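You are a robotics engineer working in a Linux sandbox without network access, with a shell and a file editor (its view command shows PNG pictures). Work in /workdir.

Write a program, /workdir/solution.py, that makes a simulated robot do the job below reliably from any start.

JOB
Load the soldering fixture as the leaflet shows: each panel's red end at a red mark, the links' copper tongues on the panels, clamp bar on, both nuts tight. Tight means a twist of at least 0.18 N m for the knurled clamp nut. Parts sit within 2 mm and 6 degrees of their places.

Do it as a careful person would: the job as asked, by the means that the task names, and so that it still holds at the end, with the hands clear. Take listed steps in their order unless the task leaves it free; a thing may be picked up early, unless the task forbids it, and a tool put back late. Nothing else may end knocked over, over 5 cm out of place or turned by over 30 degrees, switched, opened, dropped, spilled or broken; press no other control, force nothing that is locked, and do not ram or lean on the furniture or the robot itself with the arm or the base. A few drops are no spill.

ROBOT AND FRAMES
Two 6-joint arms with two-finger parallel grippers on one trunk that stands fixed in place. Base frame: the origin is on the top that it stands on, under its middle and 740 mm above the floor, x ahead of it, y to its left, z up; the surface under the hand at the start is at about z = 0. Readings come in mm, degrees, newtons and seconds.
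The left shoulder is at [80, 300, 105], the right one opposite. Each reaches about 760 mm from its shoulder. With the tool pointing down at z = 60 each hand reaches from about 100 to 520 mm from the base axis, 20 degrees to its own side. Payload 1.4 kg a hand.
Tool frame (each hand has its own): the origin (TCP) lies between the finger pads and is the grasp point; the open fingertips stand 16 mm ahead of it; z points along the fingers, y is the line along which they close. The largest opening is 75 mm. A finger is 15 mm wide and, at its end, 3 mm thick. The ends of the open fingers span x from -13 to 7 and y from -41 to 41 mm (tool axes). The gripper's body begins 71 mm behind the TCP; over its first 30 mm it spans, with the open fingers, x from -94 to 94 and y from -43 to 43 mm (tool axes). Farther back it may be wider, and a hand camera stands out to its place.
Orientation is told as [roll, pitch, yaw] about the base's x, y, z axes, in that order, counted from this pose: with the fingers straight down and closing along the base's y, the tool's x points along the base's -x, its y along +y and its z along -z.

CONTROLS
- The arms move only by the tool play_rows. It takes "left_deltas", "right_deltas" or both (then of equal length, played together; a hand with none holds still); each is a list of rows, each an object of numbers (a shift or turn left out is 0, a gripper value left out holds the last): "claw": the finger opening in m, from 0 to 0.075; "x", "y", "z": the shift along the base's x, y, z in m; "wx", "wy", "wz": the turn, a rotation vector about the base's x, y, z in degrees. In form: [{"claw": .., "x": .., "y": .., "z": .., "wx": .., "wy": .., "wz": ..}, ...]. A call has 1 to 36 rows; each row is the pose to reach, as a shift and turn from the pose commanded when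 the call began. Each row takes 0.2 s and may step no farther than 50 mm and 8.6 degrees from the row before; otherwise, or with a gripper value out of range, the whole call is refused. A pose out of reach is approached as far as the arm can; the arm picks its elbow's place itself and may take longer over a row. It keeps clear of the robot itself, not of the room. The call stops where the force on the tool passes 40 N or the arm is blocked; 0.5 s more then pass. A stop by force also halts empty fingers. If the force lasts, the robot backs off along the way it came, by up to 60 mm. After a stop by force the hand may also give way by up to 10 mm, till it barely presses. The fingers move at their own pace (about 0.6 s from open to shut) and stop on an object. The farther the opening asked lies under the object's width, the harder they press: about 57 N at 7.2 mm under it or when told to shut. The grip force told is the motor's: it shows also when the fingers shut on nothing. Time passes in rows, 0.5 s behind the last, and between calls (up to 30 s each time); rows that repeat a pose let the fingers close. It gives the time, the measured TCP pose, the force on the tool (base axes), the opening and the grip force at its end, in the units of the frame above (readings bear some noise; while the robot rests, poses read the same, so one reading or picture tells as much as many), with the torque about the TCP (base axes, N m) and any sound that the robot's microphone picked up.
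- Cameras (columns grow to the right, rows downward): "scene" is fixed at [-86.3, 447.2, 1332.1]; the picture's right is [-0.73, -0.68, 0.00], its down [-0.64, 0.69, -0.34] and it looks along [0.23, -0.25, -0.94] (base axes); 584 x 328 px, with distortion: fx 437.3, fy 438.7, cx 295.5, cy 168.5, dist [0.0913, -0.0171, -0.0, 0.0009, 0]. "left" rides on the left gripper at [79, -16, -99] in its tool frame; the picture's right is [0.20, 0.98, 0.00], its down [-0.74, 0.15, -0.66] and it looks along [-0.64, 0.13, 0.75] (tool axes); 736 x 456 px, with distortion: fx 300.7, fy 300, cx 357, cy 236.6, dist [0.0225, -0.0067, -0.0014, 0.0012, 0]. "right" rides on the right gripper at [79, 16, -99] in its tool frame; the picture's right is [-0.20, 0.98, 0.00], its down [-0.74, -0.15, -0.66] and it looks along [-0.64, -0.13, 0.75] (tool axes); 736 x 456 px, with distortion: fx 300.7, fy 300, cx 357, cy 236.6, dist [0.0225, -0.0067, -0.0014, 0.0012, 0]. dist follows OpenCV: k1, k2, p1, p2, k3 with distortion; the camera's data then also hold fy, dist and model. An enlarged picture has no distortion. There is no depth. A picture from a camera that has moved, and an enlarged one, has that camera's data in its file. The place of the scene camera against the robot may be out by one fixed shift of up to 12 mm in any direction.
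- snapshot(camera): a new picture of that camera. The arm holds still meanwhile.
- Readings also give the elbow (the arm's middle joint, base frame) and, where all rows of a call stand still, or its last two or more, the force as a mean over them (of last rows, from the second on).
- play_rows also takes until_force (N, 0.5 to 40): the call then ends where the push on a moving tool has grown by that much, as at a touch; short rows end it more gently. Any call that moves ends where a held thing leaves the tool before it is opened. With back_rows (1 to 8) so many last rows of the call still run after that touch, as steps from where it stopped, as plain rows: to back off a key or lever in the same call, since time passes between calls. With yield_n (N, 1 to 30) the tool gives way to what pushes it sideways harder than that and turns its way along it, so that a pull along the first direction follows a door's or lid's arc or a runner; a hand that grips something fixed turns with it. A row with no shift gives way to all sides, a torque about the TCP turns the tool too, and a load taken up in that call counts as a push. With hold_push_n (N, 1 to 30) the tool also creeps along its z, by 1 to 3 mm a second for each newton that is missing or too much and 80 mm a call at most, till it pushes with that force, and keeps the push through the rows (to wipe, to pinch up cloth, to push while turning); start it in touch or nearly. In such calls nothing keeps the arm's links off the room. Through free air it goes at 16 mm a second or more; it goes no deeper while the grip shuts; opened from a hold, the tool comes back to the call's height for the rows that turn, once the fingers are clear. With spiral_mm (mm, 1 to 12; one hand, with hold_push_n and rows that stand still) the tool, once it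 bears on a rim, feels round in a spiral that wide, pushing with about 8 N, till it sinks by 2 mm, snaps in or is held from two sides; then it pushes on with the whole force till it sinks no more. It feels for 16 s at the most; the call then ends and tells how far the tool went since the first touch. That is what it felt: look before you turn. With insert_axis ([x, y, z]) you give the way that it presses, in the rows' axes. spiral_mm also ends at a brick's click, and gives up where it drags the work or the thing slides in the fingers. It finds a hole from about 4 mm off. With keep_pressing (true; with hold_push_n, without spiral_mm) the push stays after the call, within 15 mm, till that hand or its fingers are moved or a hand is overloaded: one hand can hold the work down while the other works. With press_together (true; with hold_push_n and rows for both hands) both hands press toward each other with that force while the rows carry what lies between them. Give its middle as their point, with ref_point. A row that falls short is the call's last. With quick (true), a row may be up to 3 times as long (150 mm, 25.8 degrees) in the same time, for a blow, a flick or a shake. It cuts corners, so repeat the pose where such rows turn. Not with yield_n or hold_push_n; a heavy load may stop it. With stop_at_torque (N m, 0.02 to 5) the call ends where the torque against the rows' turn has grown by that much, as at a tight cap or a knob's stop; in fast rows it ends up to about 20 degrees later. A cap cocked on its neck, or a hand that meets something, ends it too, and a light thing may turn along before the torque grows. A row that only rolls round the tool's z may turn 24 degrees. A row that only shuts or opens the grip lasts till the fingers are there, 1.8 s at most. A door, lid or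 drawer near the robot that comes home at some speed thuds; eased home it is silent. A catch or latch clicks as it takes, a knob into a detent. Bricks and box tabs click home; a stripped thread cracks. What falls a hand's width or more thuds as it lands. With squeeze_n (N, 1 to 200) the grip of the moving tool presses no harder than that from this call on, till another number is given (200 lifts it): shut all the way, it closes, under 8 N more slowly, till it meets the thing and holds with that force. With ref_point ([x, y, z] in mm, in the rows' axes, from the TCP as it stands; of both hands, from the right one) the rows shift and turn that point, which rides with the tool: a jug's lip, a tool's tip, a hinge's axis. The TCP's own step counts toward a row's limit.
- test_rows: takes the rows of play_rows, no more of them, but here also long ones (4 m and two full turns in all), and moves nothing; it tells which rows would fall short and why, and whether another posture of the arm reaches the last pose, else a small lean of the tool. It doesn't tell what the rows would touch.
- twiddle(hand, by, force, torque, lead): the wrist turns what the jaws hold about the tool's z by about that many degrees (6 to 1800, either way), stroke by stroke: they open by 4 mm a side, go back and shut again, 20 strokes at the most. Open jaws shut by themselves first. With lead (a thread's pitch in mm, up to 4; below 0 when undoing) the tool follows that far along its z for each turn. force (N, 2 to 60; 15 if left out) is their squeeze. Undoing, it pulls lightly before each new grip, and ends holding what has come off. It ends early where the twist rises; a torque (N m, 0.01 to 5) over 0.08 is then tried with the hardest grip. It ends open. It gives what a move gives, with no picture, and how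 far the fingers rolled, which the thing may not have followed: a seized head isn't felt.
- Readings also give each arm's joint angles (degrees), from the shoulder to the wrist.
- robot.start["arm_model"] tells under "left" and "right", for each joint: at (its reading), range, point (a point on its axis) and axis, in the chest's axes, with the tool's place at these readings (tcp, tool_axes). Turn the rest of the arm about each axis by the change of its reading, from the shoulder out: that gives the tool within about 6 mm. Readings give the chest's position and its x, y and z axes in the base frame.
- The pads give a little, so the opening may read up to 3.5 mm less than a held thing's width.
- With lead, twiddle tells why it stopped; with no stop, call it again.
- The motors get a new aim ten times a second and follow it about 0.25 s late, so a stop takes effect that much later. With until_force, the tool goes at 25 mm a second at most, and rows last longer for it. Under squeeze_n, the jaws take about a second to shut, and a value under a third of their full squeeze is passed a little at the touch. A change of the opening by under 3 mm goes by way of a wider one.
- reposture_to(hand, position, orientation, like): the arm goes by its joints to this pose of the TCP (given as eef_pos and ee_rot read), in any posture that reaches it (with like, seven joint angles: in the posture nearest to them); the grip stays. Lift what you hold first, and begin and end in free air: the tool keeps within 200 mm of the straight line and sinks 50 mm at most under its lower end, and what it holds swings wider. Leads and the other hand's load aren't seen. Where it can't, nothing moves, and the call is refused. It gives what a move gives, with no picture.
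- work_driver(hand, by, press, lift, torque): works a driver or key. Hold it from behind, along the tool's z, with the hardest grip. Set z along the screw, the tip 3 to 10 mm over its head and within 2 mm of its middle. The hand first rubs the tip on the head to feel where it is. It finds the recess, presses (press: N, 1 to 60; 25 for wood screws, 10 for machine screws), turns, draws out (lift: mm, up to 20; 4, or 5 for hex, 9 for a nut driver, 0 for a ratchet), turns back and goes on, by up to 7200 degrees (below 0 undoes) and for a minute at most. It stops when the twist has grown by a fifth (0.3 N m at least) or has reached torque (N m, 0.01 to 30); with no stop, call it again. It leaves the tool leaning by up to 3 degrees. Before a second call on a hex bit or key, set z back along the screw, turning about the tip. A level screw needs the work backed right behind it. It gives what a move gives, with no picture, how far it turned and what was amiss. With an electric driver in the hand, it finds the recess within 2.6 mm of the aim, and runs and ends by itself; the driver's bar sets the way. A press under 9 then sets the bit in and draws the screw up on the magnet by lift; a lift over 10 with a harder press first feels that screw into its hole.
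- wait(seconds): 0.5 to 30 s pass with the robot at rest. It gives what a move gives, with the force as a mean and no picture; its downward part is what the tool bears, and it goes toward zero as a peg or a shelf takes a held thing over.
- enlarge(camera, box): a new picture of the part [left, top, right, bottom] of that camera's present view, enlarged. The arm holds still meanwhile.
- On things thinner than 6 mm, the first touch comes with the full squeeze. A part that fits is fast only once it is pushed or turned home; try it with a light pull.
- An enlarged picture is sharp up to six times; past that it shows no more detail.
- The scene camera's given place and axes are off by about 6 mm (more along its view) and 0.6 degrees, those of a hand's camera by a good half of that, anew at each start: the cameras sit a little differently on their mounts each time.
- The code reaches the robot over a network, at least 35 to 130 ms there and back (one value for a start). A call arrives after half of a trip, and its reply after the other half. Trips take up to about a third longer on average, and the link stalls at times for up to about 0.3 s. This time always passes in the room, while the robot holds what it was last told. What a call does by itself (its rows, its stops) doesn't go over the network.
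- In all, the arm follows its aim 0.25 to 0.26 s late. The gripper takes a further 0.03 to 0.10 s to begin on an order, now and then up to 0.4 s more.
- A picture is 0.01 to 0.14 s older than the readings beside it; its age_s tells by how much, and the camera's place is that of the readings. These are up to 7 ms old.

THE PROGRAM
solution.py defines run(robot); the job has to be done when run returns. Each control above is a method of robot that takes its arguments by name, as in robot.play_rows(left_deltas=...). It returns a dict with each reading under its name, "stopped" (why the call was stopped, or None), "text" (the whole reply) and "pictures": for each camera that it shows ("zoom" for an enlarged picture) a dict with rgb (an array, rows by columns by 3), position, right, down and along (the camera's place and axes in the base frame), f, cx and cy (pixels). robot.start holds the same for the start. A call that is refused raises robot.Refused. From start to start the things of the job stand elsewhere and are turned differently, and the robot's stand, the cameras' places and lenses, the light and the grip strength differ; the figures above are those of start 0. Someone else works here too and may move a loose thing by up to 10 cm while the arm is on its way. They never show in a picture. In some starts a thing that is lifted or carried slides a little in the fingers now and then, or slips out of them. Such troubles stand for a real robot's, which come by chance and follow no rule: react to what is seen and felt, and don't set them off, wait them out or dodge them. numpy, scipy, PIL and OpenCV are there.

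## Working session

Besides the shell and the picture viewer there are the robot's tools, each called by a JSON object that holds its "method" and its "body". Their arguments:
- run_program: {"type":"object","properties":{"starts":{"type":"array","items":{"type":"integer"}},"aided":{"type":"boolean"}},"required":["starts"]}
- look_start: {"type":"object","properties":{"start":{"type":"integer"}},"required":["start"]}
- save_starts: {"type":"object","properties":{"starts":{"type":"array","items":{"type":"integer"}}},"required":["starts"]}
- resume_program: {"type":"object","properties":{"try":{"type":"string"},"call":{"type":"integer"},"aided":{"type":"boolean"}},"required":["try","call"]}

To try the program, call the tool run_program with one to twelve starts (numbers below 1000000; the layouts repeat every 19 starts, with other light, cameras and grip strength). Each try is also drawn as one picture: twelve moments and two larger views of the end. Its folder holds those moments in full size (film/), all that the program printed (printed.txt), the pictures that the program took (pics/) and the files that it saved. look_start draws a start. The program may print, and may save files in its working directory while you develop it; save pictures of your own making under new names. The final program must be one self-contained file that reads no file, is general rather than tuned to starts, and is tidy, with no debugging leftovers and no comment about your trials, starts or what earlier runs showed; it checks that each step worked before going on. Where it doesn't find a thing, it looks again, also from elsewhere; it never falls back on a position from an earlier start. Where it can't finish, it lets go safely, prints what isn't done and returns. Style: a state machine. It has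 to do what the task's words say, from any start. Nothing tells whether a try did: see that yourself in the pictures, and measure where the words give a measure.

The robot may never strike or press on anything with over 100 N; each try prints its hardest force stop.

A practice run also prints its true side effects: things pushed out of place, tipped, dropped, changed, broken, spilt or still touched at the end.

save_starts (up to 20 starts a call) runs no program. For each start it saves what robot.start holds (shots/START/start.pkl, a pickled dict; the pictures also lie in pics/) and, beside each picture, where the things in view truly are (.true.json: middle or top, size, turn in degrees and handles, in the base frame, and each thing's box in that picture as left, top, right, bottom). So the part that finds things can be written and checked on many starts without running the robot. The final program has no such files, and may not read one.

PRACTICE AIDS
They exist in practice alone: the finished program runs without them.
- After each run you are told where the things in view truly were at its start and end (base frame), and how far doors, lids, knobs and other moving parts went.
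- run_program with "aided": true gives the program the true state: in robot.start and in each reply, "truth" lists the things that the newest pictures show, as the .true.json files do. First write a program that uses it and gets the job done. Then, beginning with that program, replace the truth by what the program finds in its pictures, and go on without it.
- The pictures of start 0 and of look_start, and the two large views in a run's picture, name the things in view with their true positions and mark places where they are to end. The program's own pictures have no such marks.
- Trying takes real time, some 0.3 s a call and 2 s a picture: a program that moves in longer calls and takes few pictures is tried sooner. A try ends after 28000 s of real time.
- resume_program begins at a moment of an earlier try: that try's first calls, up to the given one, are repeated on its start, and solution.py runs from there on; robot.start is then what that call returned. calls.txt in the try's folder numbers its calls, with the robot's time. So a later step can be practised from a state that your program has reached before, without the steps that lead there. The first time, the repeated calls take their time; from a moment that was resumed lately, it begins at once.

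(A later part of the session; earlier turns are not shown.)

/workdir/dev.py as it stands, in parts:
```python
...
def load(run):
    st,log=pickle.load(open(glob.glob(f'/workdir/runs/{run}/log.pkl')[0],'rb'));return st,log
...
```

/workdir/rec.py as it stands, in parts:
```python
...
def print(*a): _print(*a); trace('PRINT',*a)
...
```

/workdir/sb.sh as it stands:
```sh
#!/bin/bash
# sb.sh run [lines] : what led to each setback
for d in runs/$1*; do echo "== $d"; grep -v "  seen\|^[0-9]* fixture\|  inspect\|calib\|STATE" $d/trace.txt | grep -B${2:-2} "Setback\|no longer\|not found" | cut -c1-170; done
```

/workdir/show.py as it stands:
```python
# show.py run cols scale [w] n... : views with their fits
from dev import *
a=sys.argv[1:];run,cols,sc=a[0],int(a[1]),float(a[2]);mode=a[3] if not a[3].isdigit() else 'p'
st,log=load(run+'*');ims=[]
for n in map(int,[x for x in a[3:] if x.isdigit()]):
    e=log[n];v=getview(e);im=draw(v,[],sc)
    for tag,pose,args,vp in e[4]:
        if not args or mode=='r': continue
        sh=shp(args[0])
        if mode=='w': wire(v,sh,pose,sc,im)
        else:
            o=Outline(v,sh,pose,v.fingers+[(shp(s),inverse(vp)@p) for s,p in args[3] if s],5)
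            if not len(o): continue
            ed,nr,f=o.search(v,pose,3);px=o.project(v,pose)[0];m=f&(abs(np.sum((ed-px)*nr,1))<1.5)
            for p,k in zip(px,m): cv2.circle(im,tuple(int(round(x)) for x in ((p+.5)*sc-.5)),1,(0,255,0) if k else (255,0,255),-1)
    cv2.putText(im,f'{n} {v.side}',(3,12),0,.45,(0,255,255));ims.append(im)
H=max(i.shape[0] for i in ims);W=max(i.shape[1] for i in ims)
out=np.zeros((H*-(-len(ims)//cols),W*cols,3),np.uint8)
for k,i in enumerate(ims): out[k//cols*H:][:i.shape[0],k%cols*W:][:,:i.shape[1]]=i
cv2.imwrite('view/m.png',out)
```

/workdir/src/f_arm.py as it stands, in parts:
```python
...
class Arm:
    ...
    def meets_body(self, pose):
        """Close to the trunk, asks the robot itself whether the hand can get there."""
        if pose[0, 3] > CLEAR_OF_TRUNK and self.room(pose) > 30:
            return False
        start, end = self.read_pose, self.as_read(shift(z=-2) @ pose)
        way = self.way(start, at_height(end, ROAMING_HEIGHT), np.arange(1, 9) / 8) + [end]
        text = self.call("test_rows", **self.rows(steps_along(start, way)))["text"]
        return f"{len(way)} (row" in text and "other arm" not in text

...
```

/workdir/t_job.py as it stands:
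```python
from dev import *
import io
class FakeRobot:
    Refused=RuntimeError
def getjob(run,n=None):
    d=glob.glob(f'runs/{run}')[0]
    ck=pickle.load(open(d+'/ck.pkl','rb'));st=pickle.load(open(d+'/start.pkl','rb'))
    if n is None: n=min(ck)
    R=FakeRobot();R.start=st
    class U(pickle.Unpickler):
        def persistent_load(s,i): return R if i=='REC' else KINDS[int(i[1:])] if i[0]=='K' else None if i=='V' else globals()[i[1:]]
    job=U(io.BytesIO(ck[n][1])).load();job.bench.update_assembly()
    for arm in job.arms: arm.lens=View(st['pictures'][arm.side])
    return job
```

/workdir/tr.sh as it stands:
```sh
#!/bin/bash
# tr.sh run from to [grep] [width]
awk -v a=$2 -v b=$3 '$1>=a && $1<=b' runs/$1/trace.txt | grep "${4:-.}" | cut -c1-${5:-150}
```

```bash
cd /workdir; python3 mv.py 052 | cut -c1-150; ./sb.sh 052 2; grep SOUND runs/05[12]*/trace.txt | cut -c1-150 | head
```

```text
== runs/052_start25
  118-125 red-tipped solar panel [131.0, 589.0, 17.0] 128.0 -> [260.0, 211.0, 40.0] 0.0 tilt 2 d 400 hand 33
  155-163 clamp bar [352.0, 237.0, 6.0] -95.0 -> [379.0, 160.0, 6.0] -95.0 tilt 0 d 82 hand 189
  199-207 red-tipped solar panel [81.0, 550.0, 17.0] -52.0 -> [259.0, 153.0, 38.0] -180.0 tilt 1 d 436 hand 35
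  278-285 tab link [169.0, -206.0, 15.0] -85.0 -> [169.0, -200.0, 26.0] -86.0 tilt 1 d 13 hand 34
  392-445 tab link [297.0, 442.0, 26.0] -59.0 -> [295.0, 440.0, 11.0] -60.0 tilt 0 d 15 hand 33
  452-458 tab link [183.0, -114.0, 15.0] 90.0 -> [183.0, -113.0, 30.0] 90.0 tilt 0 d 15 hand 35
  458-463 tab link [183.0, -113.0, 30.0] 90.0 -> [294.0, 296.0, 44.0] -90.0 tilt 1 d 424 hand 32
  573-578 tab link [214.0, 9.0, 11.0] 7.0 -> [214.0, 10.0, 24.0] 7.0 tilt 1 d 13 hand 39
  578-582 tab link [214.0, 10.0, 24.0] 7.0 -> [227.0, 240.0, 47.0] 90.0 tilt 0 d 232 hand 33
  791-799 knurled clamp nut [283.0, -131.0, 12.0] -49.0 -> [264.0, 365.0, 54.0] 148.0 tilt 1 d 498 hand 33
== runs/052_start37
== runs/052_start38
== runs/052_start42
  138-150 tab link [265.0, -289.0, 15.0] -79.0 -> [275.0, -344.0, 15.0] -79.0 tilt 0 d 56 hand 70
  351-362 tab link [374.0, -179.0, 11.0] -90.0 -> [227.0, 41.0, 41.0] 90.0 tilt 1 d 266 hand 70
== runs/052_start44
  210-216 red-tipped solar panel [81.0, 550.0, 17.0] -52.0 -> [262.0, 151.0, 41.0] -179.0 tilt 0 d 439 hand 34
  288-292 tab link [169.0, -206.0, 15.0] -85.0 -> [169.0, -201.0, 29.0] -85.0 tilt 1 d 15 hand 35
  377-428 tab link [183.0, -114.0, 15.0] 90.0 -> [156.0, -204.0, 15.0] 86.0 tilt 0 d 94 hand 82
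  377-428 tab link [296.0, 441.0, 27.0] -60.0 -> [295.0, 440.0, 11.0] -60.0 tilt 0 d 16 hand 34
  504-510 tab link [214.0, 9.0, 11.0] 7.0 -> [214.0, 10.0, 25.0] 7.0 tilt 1 d 14 hand 38
  510-514 tab link [214.0, 10.0, 25.0] 7.0 -> [296.0, 178.0, 49.0] -90.0 tilt 1 d 188 hand 32
  627-633 tab link [156.0, -204.0, 15.0] 86.0 -> [156.0, -199.0, 19.0] 86.0 tilt 4 d 6 hand 45
  633-637 tab link [156.0, -199.0, 19.0] 86.0 -> [226.0, 238.0, 40.0] 90.0 tilt 2 d 443 hand 42
  661-663 tab link [229.0, 122.0, 38.0] 90.0 -> [225.0, 124.0, 39.0] 91.0 tilt 1 d 5 hand 35
  671-673 tab link [229.0, 124.0, 37.0] 90.0 -> [228.0, 121.0, 46.0] 90.0 tilt 1 d 10 hand 34
  734-741 knurled clamp nut [283.0, -131.0, 12.0] -49.0 -> [264.0, 368.0, 53.0] -77.0 tilt 2 d 501 hand 34
== runs/052_start45
== runs/052_start25
387 held v386 (301.8 294.5 16.6 y89.8 t0.4) sh0.94 n65 m57 d[ 0.2 0.1 0.1 0.1 -0.1 -0. ]
387 push [-0.3 -0.1 5.6 -0.1 -0.1 -0.2] -5.50 [-2.3 -1.9 7.5]
388 PRINT Setback with the link between panels 1 and 2: the part does not go into its place.
--
631 closed 19.40 [ 0.6 0.4 -0.3 -0. -0.2 -0. ] [-1.6 0.9 0.6] 51.30
634   stopped play_rows stopped in row 1 (left hand): the held thing left the tool; the commanded pose is now the measured one
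634 PRINT Setback with the clamp bar: the right arm was stopped in row 1 (left hand): the held thing left the tool; the commanded pose is now the measured one.
644 plan clamp bar left (295.1 196.7 3.6 y87.6 t0.8)->(262.2 207.8 23.0 y90.0 t0.0) lean0 True c90
646 PRINT Setback with the clamp bar: the part is not where it was.
651 plan clamp bar left (298.9 184.2 4.5 y87.3 t0.7)->(262.2 207.8 23.0 y90.0 t0.0) lean0 True c78
653 PRINT Setback with the clamp bar: the part is not where it was.
--
676 held v675 (241.5 218.1 41.8 y89.9 t5.0) sh0.98 n62 m60 d[-0. -0. -0.1 0. 0.2 -0. ]
677 bar end v676 (242.1 226.3 42.4 y90.1 t4.9) sh0.43 n24 m-40 d[ 8.2 -0.2 -0.1 0.1 -0. 0. ] [1.2 0.2 0.8 0.5 0.5 0.1]
677 PRINT Setback with the clamp bar: the bar's end is not seen.
--
708 held v707 (262.8 207.3 43.8 y90.0 t0.2) sh0.88 n50 m36 d[-0. 0. -0.1 -0. -0. 0. ]
709 bar end v708 (261.6 186.6 42.0 y90.3 t0.6) sh0.97 n59 m55 d[-21. -0. -0.1 0. 0. 0. ] [10. 0.3 0.4 0.5 0.2 0.1]
709 PRINT Setback with the clamp bar: the bar's end is not seen.
== runs/052_start37
== runs/052_start38
387 plan link between panels 4 and 5 right (133.2 -189.6 0.6 y-69.6 t1.6)->(223.5 -26.3 12.0 y-90.1 t0.0) lean0 True c9
402 approach [-0.7 0.8 0.9] None
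402 PRINT Setback with the link between panels 4 and 5: the part lies otherwise than it seemed to.
432 plan link between panels 4 and 5 left (132.5 -189.4 1.4 y-69.9 t1.9)->(223.5 -26.3 12.0 y-90.1 t0.0) lean14 True c25
437 approach [ 0.3 -0.3 -0. ] None
437 PRINT Setback with the link between panels 4 and 5: the part lies otherwise than it seemed to.
466 plan link between panels 4 and 5 right (133.3 -189.9 1.3 y-70.2 t1.9)->(223.5 -26.3 12.0 y-90.1 t0.0) lean0 True c11
482 approach [-0.8 0.5 0.6] None
482 PRINT Setback with the link between panels 4 and 5: the part lies otherwise than it seemed to.
--
518 approach [ 1. -0.6 -0.1] left (133.0 -190.1 1.7 y-70.1 t1.5)->(223.5 -26.3 12.0 y-90.1 t0.0) lean14 True c23
520 reach ["left hand out of reach, approached as far as the arm can: row 1 (row 1: the arm would meet the robot's body; short by 17.0 mm and 0.0 degrees)"]
520 PRINT Setback with the link between panels 4 and 5: the left hand cannot get there.
550 plan link between panels 4 and 5 right (133.1 -190.0 1.7 y-70.2 t1.7)->(223.5 -26.3 12.0 y-90.1 t0.0) lean0 True c11
566 approach [-1.1 0.3 0.1] None
566 PRINT Setback with the link between panels 4 and 5: the part lies otherwise than it seemed to.
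595 plan link between panels 4 and 5 left (132.4 -190.0 1.7 y-69.8 t1.8)->(223.5 -26.3 12.0 y-90.1 t0.0) lean14 True c40
600 approach [ 0.8 0.1 -0.3] None
600 PRINT Setback with the link between panels 4 and 5: the part lies otherwise than it seemed to.
629 plan link between panels 4 and 5 right (133.1 -190.0 1.4 y-70.1 t1.7)->(223.5 -26.3 12.0 y-90.1 t0.0) lean0 True c11
645 approach [-0.8 0.8 0.1] None
645 PRINT Setback with the link between panels 4 and 5: the part lies otherwise than it seemed to.
674 plan link between panels 4 and 5 left (132.2 -189.3 1.4 y-69.7 t1.8)->(223.5 -26.3 12.0 y-90.1 t0.0) lean14 True c40
679 approach [ 0.5 -0.6 0.3] None
679 PRINT Setback with the link between panels 4 and 5: the part lies otherwise than it seemed to.
710 plan link between panels 4 and 5 right (134.2 -190.1 1.3 y-70.0 t1.9)->(223.5 -26.3 12.0 y-90.1 t0.0) lean0 True c11
726 approach [-2.1 0.9 0. ] None
726 PRINT Setback with the link between panels 4 and 5: the part lies otherwise than it seemed to.
756 plan link between panels 4 and 5 right (131.8 -190.0 1.7 y-69.7 t1.9)->(223.5 -26.3 12.0 y-90.1 t0.0) lean14 True c28
769 approach [ 0.7 -1.1 1.6] None
769 PRINT Setback with the link between panels 4 and 5: the part lies otherwise than it seemed to.
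798 plan link between panels 4 and 5 left (132.1 -191.0 3.2 y-69.6 t2.1)->(223.5 -26.3 12.0 y-90.1 t0.0) lean14 True c40
803 approach [ 1.4 0.9 -1.3] None
803 PRINT Setback with the link between panels 4 and 5: the part lies otherwise than it seemed to.
== runs/052_start42
138 unchecked []
147 plan link between panels 1 and 2 right (269.3 -293.6 8.8 y101.0 t2.2)->(302.6 96.7 12.0 y90.4 t0.0) lean14 True c11
150 PRINT Setback with the link between panels 1 and 2: the part is not where it was.
162 plan link between panels 1 and 2 right (297.8 -288.2 4.0 y105.0 t1.0)->(302.6 96.7 12.0 y90.4 t0.0) lean14 True c9
164 PRINT Setback with the link between panels 1 and 2: the part is not where it was.
--
448 verify v447 (262.5 9.9 24.7 y90.5 t0.3) sh1.00 n91 m91 d[-0. 0. 1.2 -0. -0.2 -0. ]
448 plan nut beside panel 1 right (379.5 -309.8 1.4 y0.0 t3.9)->(360.0 20.0 0.0 y0.0 t0.0) lean0 False c15
452 PRINT Setback with the nut beside panel 1: the part is not where it was.
== runs/052_start44
372 held v371 (302.1 294.3 16.1 y90.1 t0.2) sh0.95 n59 m53 d[0. 0. 0. 0. 0. 0.]
372 push [-0.2 0.2 5.4 -0.2 0. 0.2] -5.50 [-2.4 -0.6 6.2]
373 PRINT Setback with the link between panels 1 and 2: the part does not go into its place.
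--
380 set down [-0.7 0.2 0.5 -0. 0.2 -0. ] [ 0.4 -0.1 5.4]
424 plan link between panels 1 and 2 left (178.0 -118.2 5.9 y-89.8 t0.4)->(301.9 294.2 12.0 y90.0 t0.0) lean0 True c3
428 PRINT Setback with the link between panels 1 and 2: the part is not where it was.
--
570 held v569 (302.5 177.7 15.9 y90.0 t0.1) sh0.97 n65 m61 d[-0. 0. -0. 0.1 0.1 0. ]
570 push [-0.6 -0.2 5.4 -0.3 0.1 0. ] -5.50 [ 0.1 -0.3 6.7]
571 PRINT Setback with the link between panels 3 and 4: the part does not go into its place.
--
791 held v790 (262.6 369.9 45.5 y-27.9 t0.6) sh1.00 n44 m44 d[ 0.1 0.2 -0.2 0. 0. -0. ]
791 seat [-1.1 2.3 10.4 0.3 0.1 0. ] 2.55 [4.1 1. 1.3]
792 PRINT Setback with the nut beside panel 1: the part does not go into its place.
== runs/052_start45
```

```bash
cd /workdir && python3 - <<'P'
from t_job import *
st,log=load('052_start38')
import collections
for i in list(range(360,402)):
    e=log[i]
    if e[0]=='test_rows': print(i,list(e[2])[0][:5],re.sub(r'\s+',' ',e[3]['text'])[:230])
P
grep "plan link\|approach" runs/052_start38/trace.txt | head -16 | tail -11| cut -c1-150
```

```text
365 left_ left hand would fall short: row 5, 6, 7, 8, 9 (row 5: the arm would meet the other arm; short by 19.0 mm and 1.0 degrees; no clear posture reaches the last pose from here)
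366 right every row is in reach
367 right every row is in reach
368 right every row is in reach
369 right every row is in reach
370 right every row is in reach
371 right every row is in reach
372 right every row is in reach
373 right every row is in reach
374 right every row is in reach
375 right every row is in reach
376 left_ left hand would fall short: row 5, 6, 7, 8, 9 (row 5: the arm would meet the other arm; short by 19.0 mm and 1.0 degrees; no clear posture reaches the last pose from here)
377 right every row is in reach
378 right every row is in reach
379 right every row is in reach
380 right every row is in reach
381 right every row is in reach
382 right every row is in reach
383 right every row is in reach
384 right every row is in reach
385 right every row is in reach
386 right every row is in reach
390 right right hand would fall short: row 9 (row 9: the arm would meet the robot's body; short by 47.0 mm and 0.0 degrees; no clear posture reaches the last pose from here)
391 right right hand would fall short: row 9 (row 9: the arm would meet the robot's body; short by 39.0 mm and 0.0 degrees; no clear posture reaches the last pose from here; it does with the tool turned by [11.0, 28.0, 0.0] degrees about th
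392 right right hand would fall short: row 9 (row 9: the arm would meet the robot's body; short by 47.0 mm and 0.0 degrees; no clear posture reaches the last pose from here)
393 right right hand would fall short: row 9 (row 9: the arm would meet the robot's body; short by 48.0 mm and 0.0 degrees; no clear posture reaches the last pose from here)
394 right right hand would fall short: row 9 (row 9: the arm would meet the robot's body; short by 41.0 mm and 0.0 degrees; no clear posture reaches the last pose from here)
395 right right hand would fall short: row 9 (row 9: the arm would meet the robot's body; short by 52.0 mm and 0.0 degrees; no clear posture reaches the last pose from here)
396 right right hand would fall short: row 9 (row 9: the arm would meet the robot's body; short by 46.0 mm and 0.0 degrees; no clear posture reaches the last pose from here)
397 right right hand would fall short: row 9 (row 9: the arm would meet the robot's body; short by 42.0 mm and 0.0 degrees; no clear posture reaches the last pose from here; it does with the tool turned by [-14.0, 5.0, -2.0] degrees about t
398 right right hand would fall short: row 9 (row 9: the arm would meet the robot's body; short by 46.0 mm and 0.0 degrees; no clear posture reaches the last pose from here)
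399 right right hand would fall short: row 9 (row 9: the arm would meet the robot's body; short by 46.0 mm and 0.0 degrees; no clear posture reaches the last pose from here)
400 right right hand would fall short: row 9 (row 9: the arm would meet the robot's body; short by 41.0 mm and 0.0 degrees; another posture of the arm reaches the last pose)
401 right right hand would fall short: row 9 (row 9: the arm would meet the robot's body; short by 47.0 mm and 0.0 degrees; no clear posture reaches the last pose from here)
242 plan link between panels 1 and 2 left (110.8 -31.5 -2.2 y87.7 t1.1)->(303.3 146.8 12.0 y90.0 t0.0) lean0 True c13
251 approach [0.9 1.5 4. ] left (111.7 -30.0 1.8 y87.5 t1.1)->(303.3 146.8 12.0 y90.0 t0.0) lean0 True c13
284 plan link between panels 3 and 4 right (288.7 -190.0 7.8 y6.0 t2.2)->(303.4 30.9 12.0 y90.0 t0.0) lean0 True c4
288 approach [ 0.6 4.6 -1.3] right (289.3 -185.4 6.5 y6.1 t1.8)->(303.4 30.9 12.0 y90.0 t0.0) lean0 True c2
339 plan link between panels 2 and 3 right (311.1 -318.9 6.1 y84.7 t0.7)->(223.9 89.6 12.0 y-90.1 t0.0) lean0 True c6
343 approach [ 0.9 -3.2 -0.4] right (312.0 -322.2 5.6 y84.4 t1.1)->(223.9 89.6 12.0 y-90.1 t0.0) lean0 True c6
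387 plan link between panels 4 and 5 right (133.2 -189.6 0.6 y-69.6 t1.6)->(223.5 -26.3 12.0 y-90.1 t0.0) lean0 True c9
402 approach [-0.7 0.8 0.9] None
432 plan link between panels 4 and 5 left (132.5 -189.4 1.4 y-69.9 t1.9)->(223.5 -26.3 12.0 y-90.1 t0.0) lean14 True c25
437 approach [ 0.3 -0.3 -0. ] None
466 plan link between panels 4 and 5 right (133.3 -189.9 1.3 y-70.2 t1.9)->(223.5 -26.3 12.0 y-90.1 t0.0) lean0 True c11
```

```bash
cd /workdir && ./tr.sh 052_start44 280 316 "plan\|approach\|at grasp\|seat\|push" 130; ./tr.sh 052_start44 290 293 "held" 130; ./tr.sh 052_start44 728 792 "plan\|approach\|seat\|push" 130; python3 show.py 052_start44 2 0.75 r 291 371
```

```text
283 plan link between panels 1 and 2 left (174.7 -207.4 5.6 y94.7 t1.1)->(301.7 294.3 12.0 y90.0 t0.0) lean14 True c22
286 approach [-0.7 -2.2 2.3] left (174.1 -209.6 7.9 y94.7 t1.7)->(301.7 294.3 12.0 y90.0 t0.0) lean14 True c22
289 at grasp [-0.5 1. 0.6 -0. -0.2 0.2] [ 1.2 -4.2 0.6]
296 seat [-2.8 2.2 25.9 -0.2 1.1 -0.3] 3.63 [-3.5 -0.9 -1.2]
298 seat [-0.9 -1.3 17.7 -0.5 0.4 -0.2] 1.60 [-0.6 -1.2 1.4]
300 seat [ 1.2 -0. 15.3 0.2 -0.3 0.5] 1.30 [0. 0.2 0.6]
302 seat [ 0.6 -0.1 15.3 0.1 -0.3 0.2] 0.71 [-0.3 -0.7 -0.2]
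304 push [-1. 0.3 8. -0.3 -0.1 -0.4] 6.00 [ 0.3 -0.1 0.3]
306 push [-0.7 -0.4 5.6 0. -0.2 -0. ] -1.50 [-2.1 0.6 6.6]
308 push [-0.8 -0.4 5.6 -0.1 0.1 -0. ] -3.50 [ 0.1 -0.5 9.3]
310 seat [ 0.2 1.5 14.7 0.8 0.7 -0.1] 1.58 [ 0.1 -0.3 -1.1]
312 seat [ 1.7 0.8 17.4 0.3 -0. 0.4] 2.01 [ 0.2 1. -0.5]
314 seat [-0.4 -1.2 18.6 -0.5 -0.1 -0.2] 1.27 [1. 0.6 0.8]
316 seat [-0.4 0.1 17.1 -0.3 -0.1 -0.2] 0.47 [ 2.2 -0.2 0.5]
728 plan nut beside panel 1 left (283.6 -136.5 8.1 y-1.7 t1.9)->(261.9 366.1 35.0 y-30.0 t0.0) lean0 True c3
732 approach [-1.5 0.8 -1.3] left (282.1 -135.7 6.8 y-2.5 t1.1)->(261.9 366.1 35.0 y-30.0 t0.0) lean0 True c3
741 seat [ 0.9 -0.4 11.4 -0.6 1.1 0. ] 0.97 [ 0.2 -0.1 0.6]
743 seat [-1.5 -0.8 9.5 -0.1 0.1 0. ] 1.69 [4.3 0.9 1.2]
745 seat [-1.4 -0.6 9.4 -0.1 -0. 0. ] 1.54 [-1.2 -0.6 0.1]
747 seat [-0. 0.8 10.6 0. -0.1 -0. ] 0.77 [-1.9 0.1 -1.1]
749 push [ 1.5 2.2 8.3 0.3 0.2 -0. ] 4.50 [0.3 1. 2. ]
751 push [ 1.4 2. 8.3 0.7 -0. 0. ] 2.50 [2.8 0.6 4.8]
753 push [ 1.3 2. 8.3 0.9 -0.5 -0. ] 0.50 [-0.9 0.3 4.4]
755 push [ 1.3 1.9 8.2 0.8 -0.6 -0. ] -1.50 [-0.8 0.6 7.9]
757 seat [-5.9 -6. 11.9 -1.5 1.4 0. ] 8.42 [-1.6 -0.5 -1. ]
759 seat [ 0.2 -1.9 11.5 -0.7 -0.3 0. ] 1.94 [-0.9 0.6 0.7]
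761 seat [ 0.4 -0.4 11.3 -0.4 -0.3 0. ] 0.52 [0.1 1.1 0.4]
763 push [ 1.4 1.1 8.2 -0. -0.5 -0. ] 4.50 [-0.5 1.5 3.9]
765 push [ 1.4 1.1 8.2 0.4 -0.1 -0. ] 2.50 [1.5 0.7 4.9]
767 push [ 1.4 1.1 8.2 0.5 -0.1 -0. ] 0.50 [1.7 0. 6.7]
769 push [ 1.3 1.1 8.2 0.5 -0. -0. ] -1.50 [ 1. -0.4 9.3]
771 seat [-4.5 -3.6 10.1 -1. 0.8 0. ] 5.73 [-0.9 -0.3 -1.3]
773 seat [-2.5 -1.5 11.4 -0.6 0.5 0. ] 2.88 [-2.7 0.4 -2.5]
775 seat [-0.1 1.1 11.3 -0.1 0.2 -0. ] 1.15 [3.7 1.5 1.2]
777 push [ 0.7 1.9 8.4 0.4 -0.1 -0. ] 4.50 [2.1 1. 4.5]
779 push [ 0.7 1.9 8.4 0.6 -0. 0. ] 2.50 [0.2 1.5 5.5]
781 push [0.7 1.8 8.4 0.6 0. 0. ] 0.50 [0. 0.9 7.3]
783 push [0.7 1.8 8.4 0.6 0.1 0. ] -1.50 [ 0.9 -0.1 8.7]
785 seat [-2. -7.2 10.6 -1.7 0.3 -0. ] 7.44 [-1.4 0. -1.4]
787 seat [ 0.3 -2.7 11.3 -0.8 0. -0. ] 2.76 [-1.9 -0.8 -0.2]
789 seat [ 1.6 1.2 11.1 -0.3 -0.4 -0. ] 1.95 [-1.3 -1. -0.5]
791 seat [-1.1 2.3 10.4 0.3 0.1 0. ] 2.55 [4.1 1. 1.3]
```

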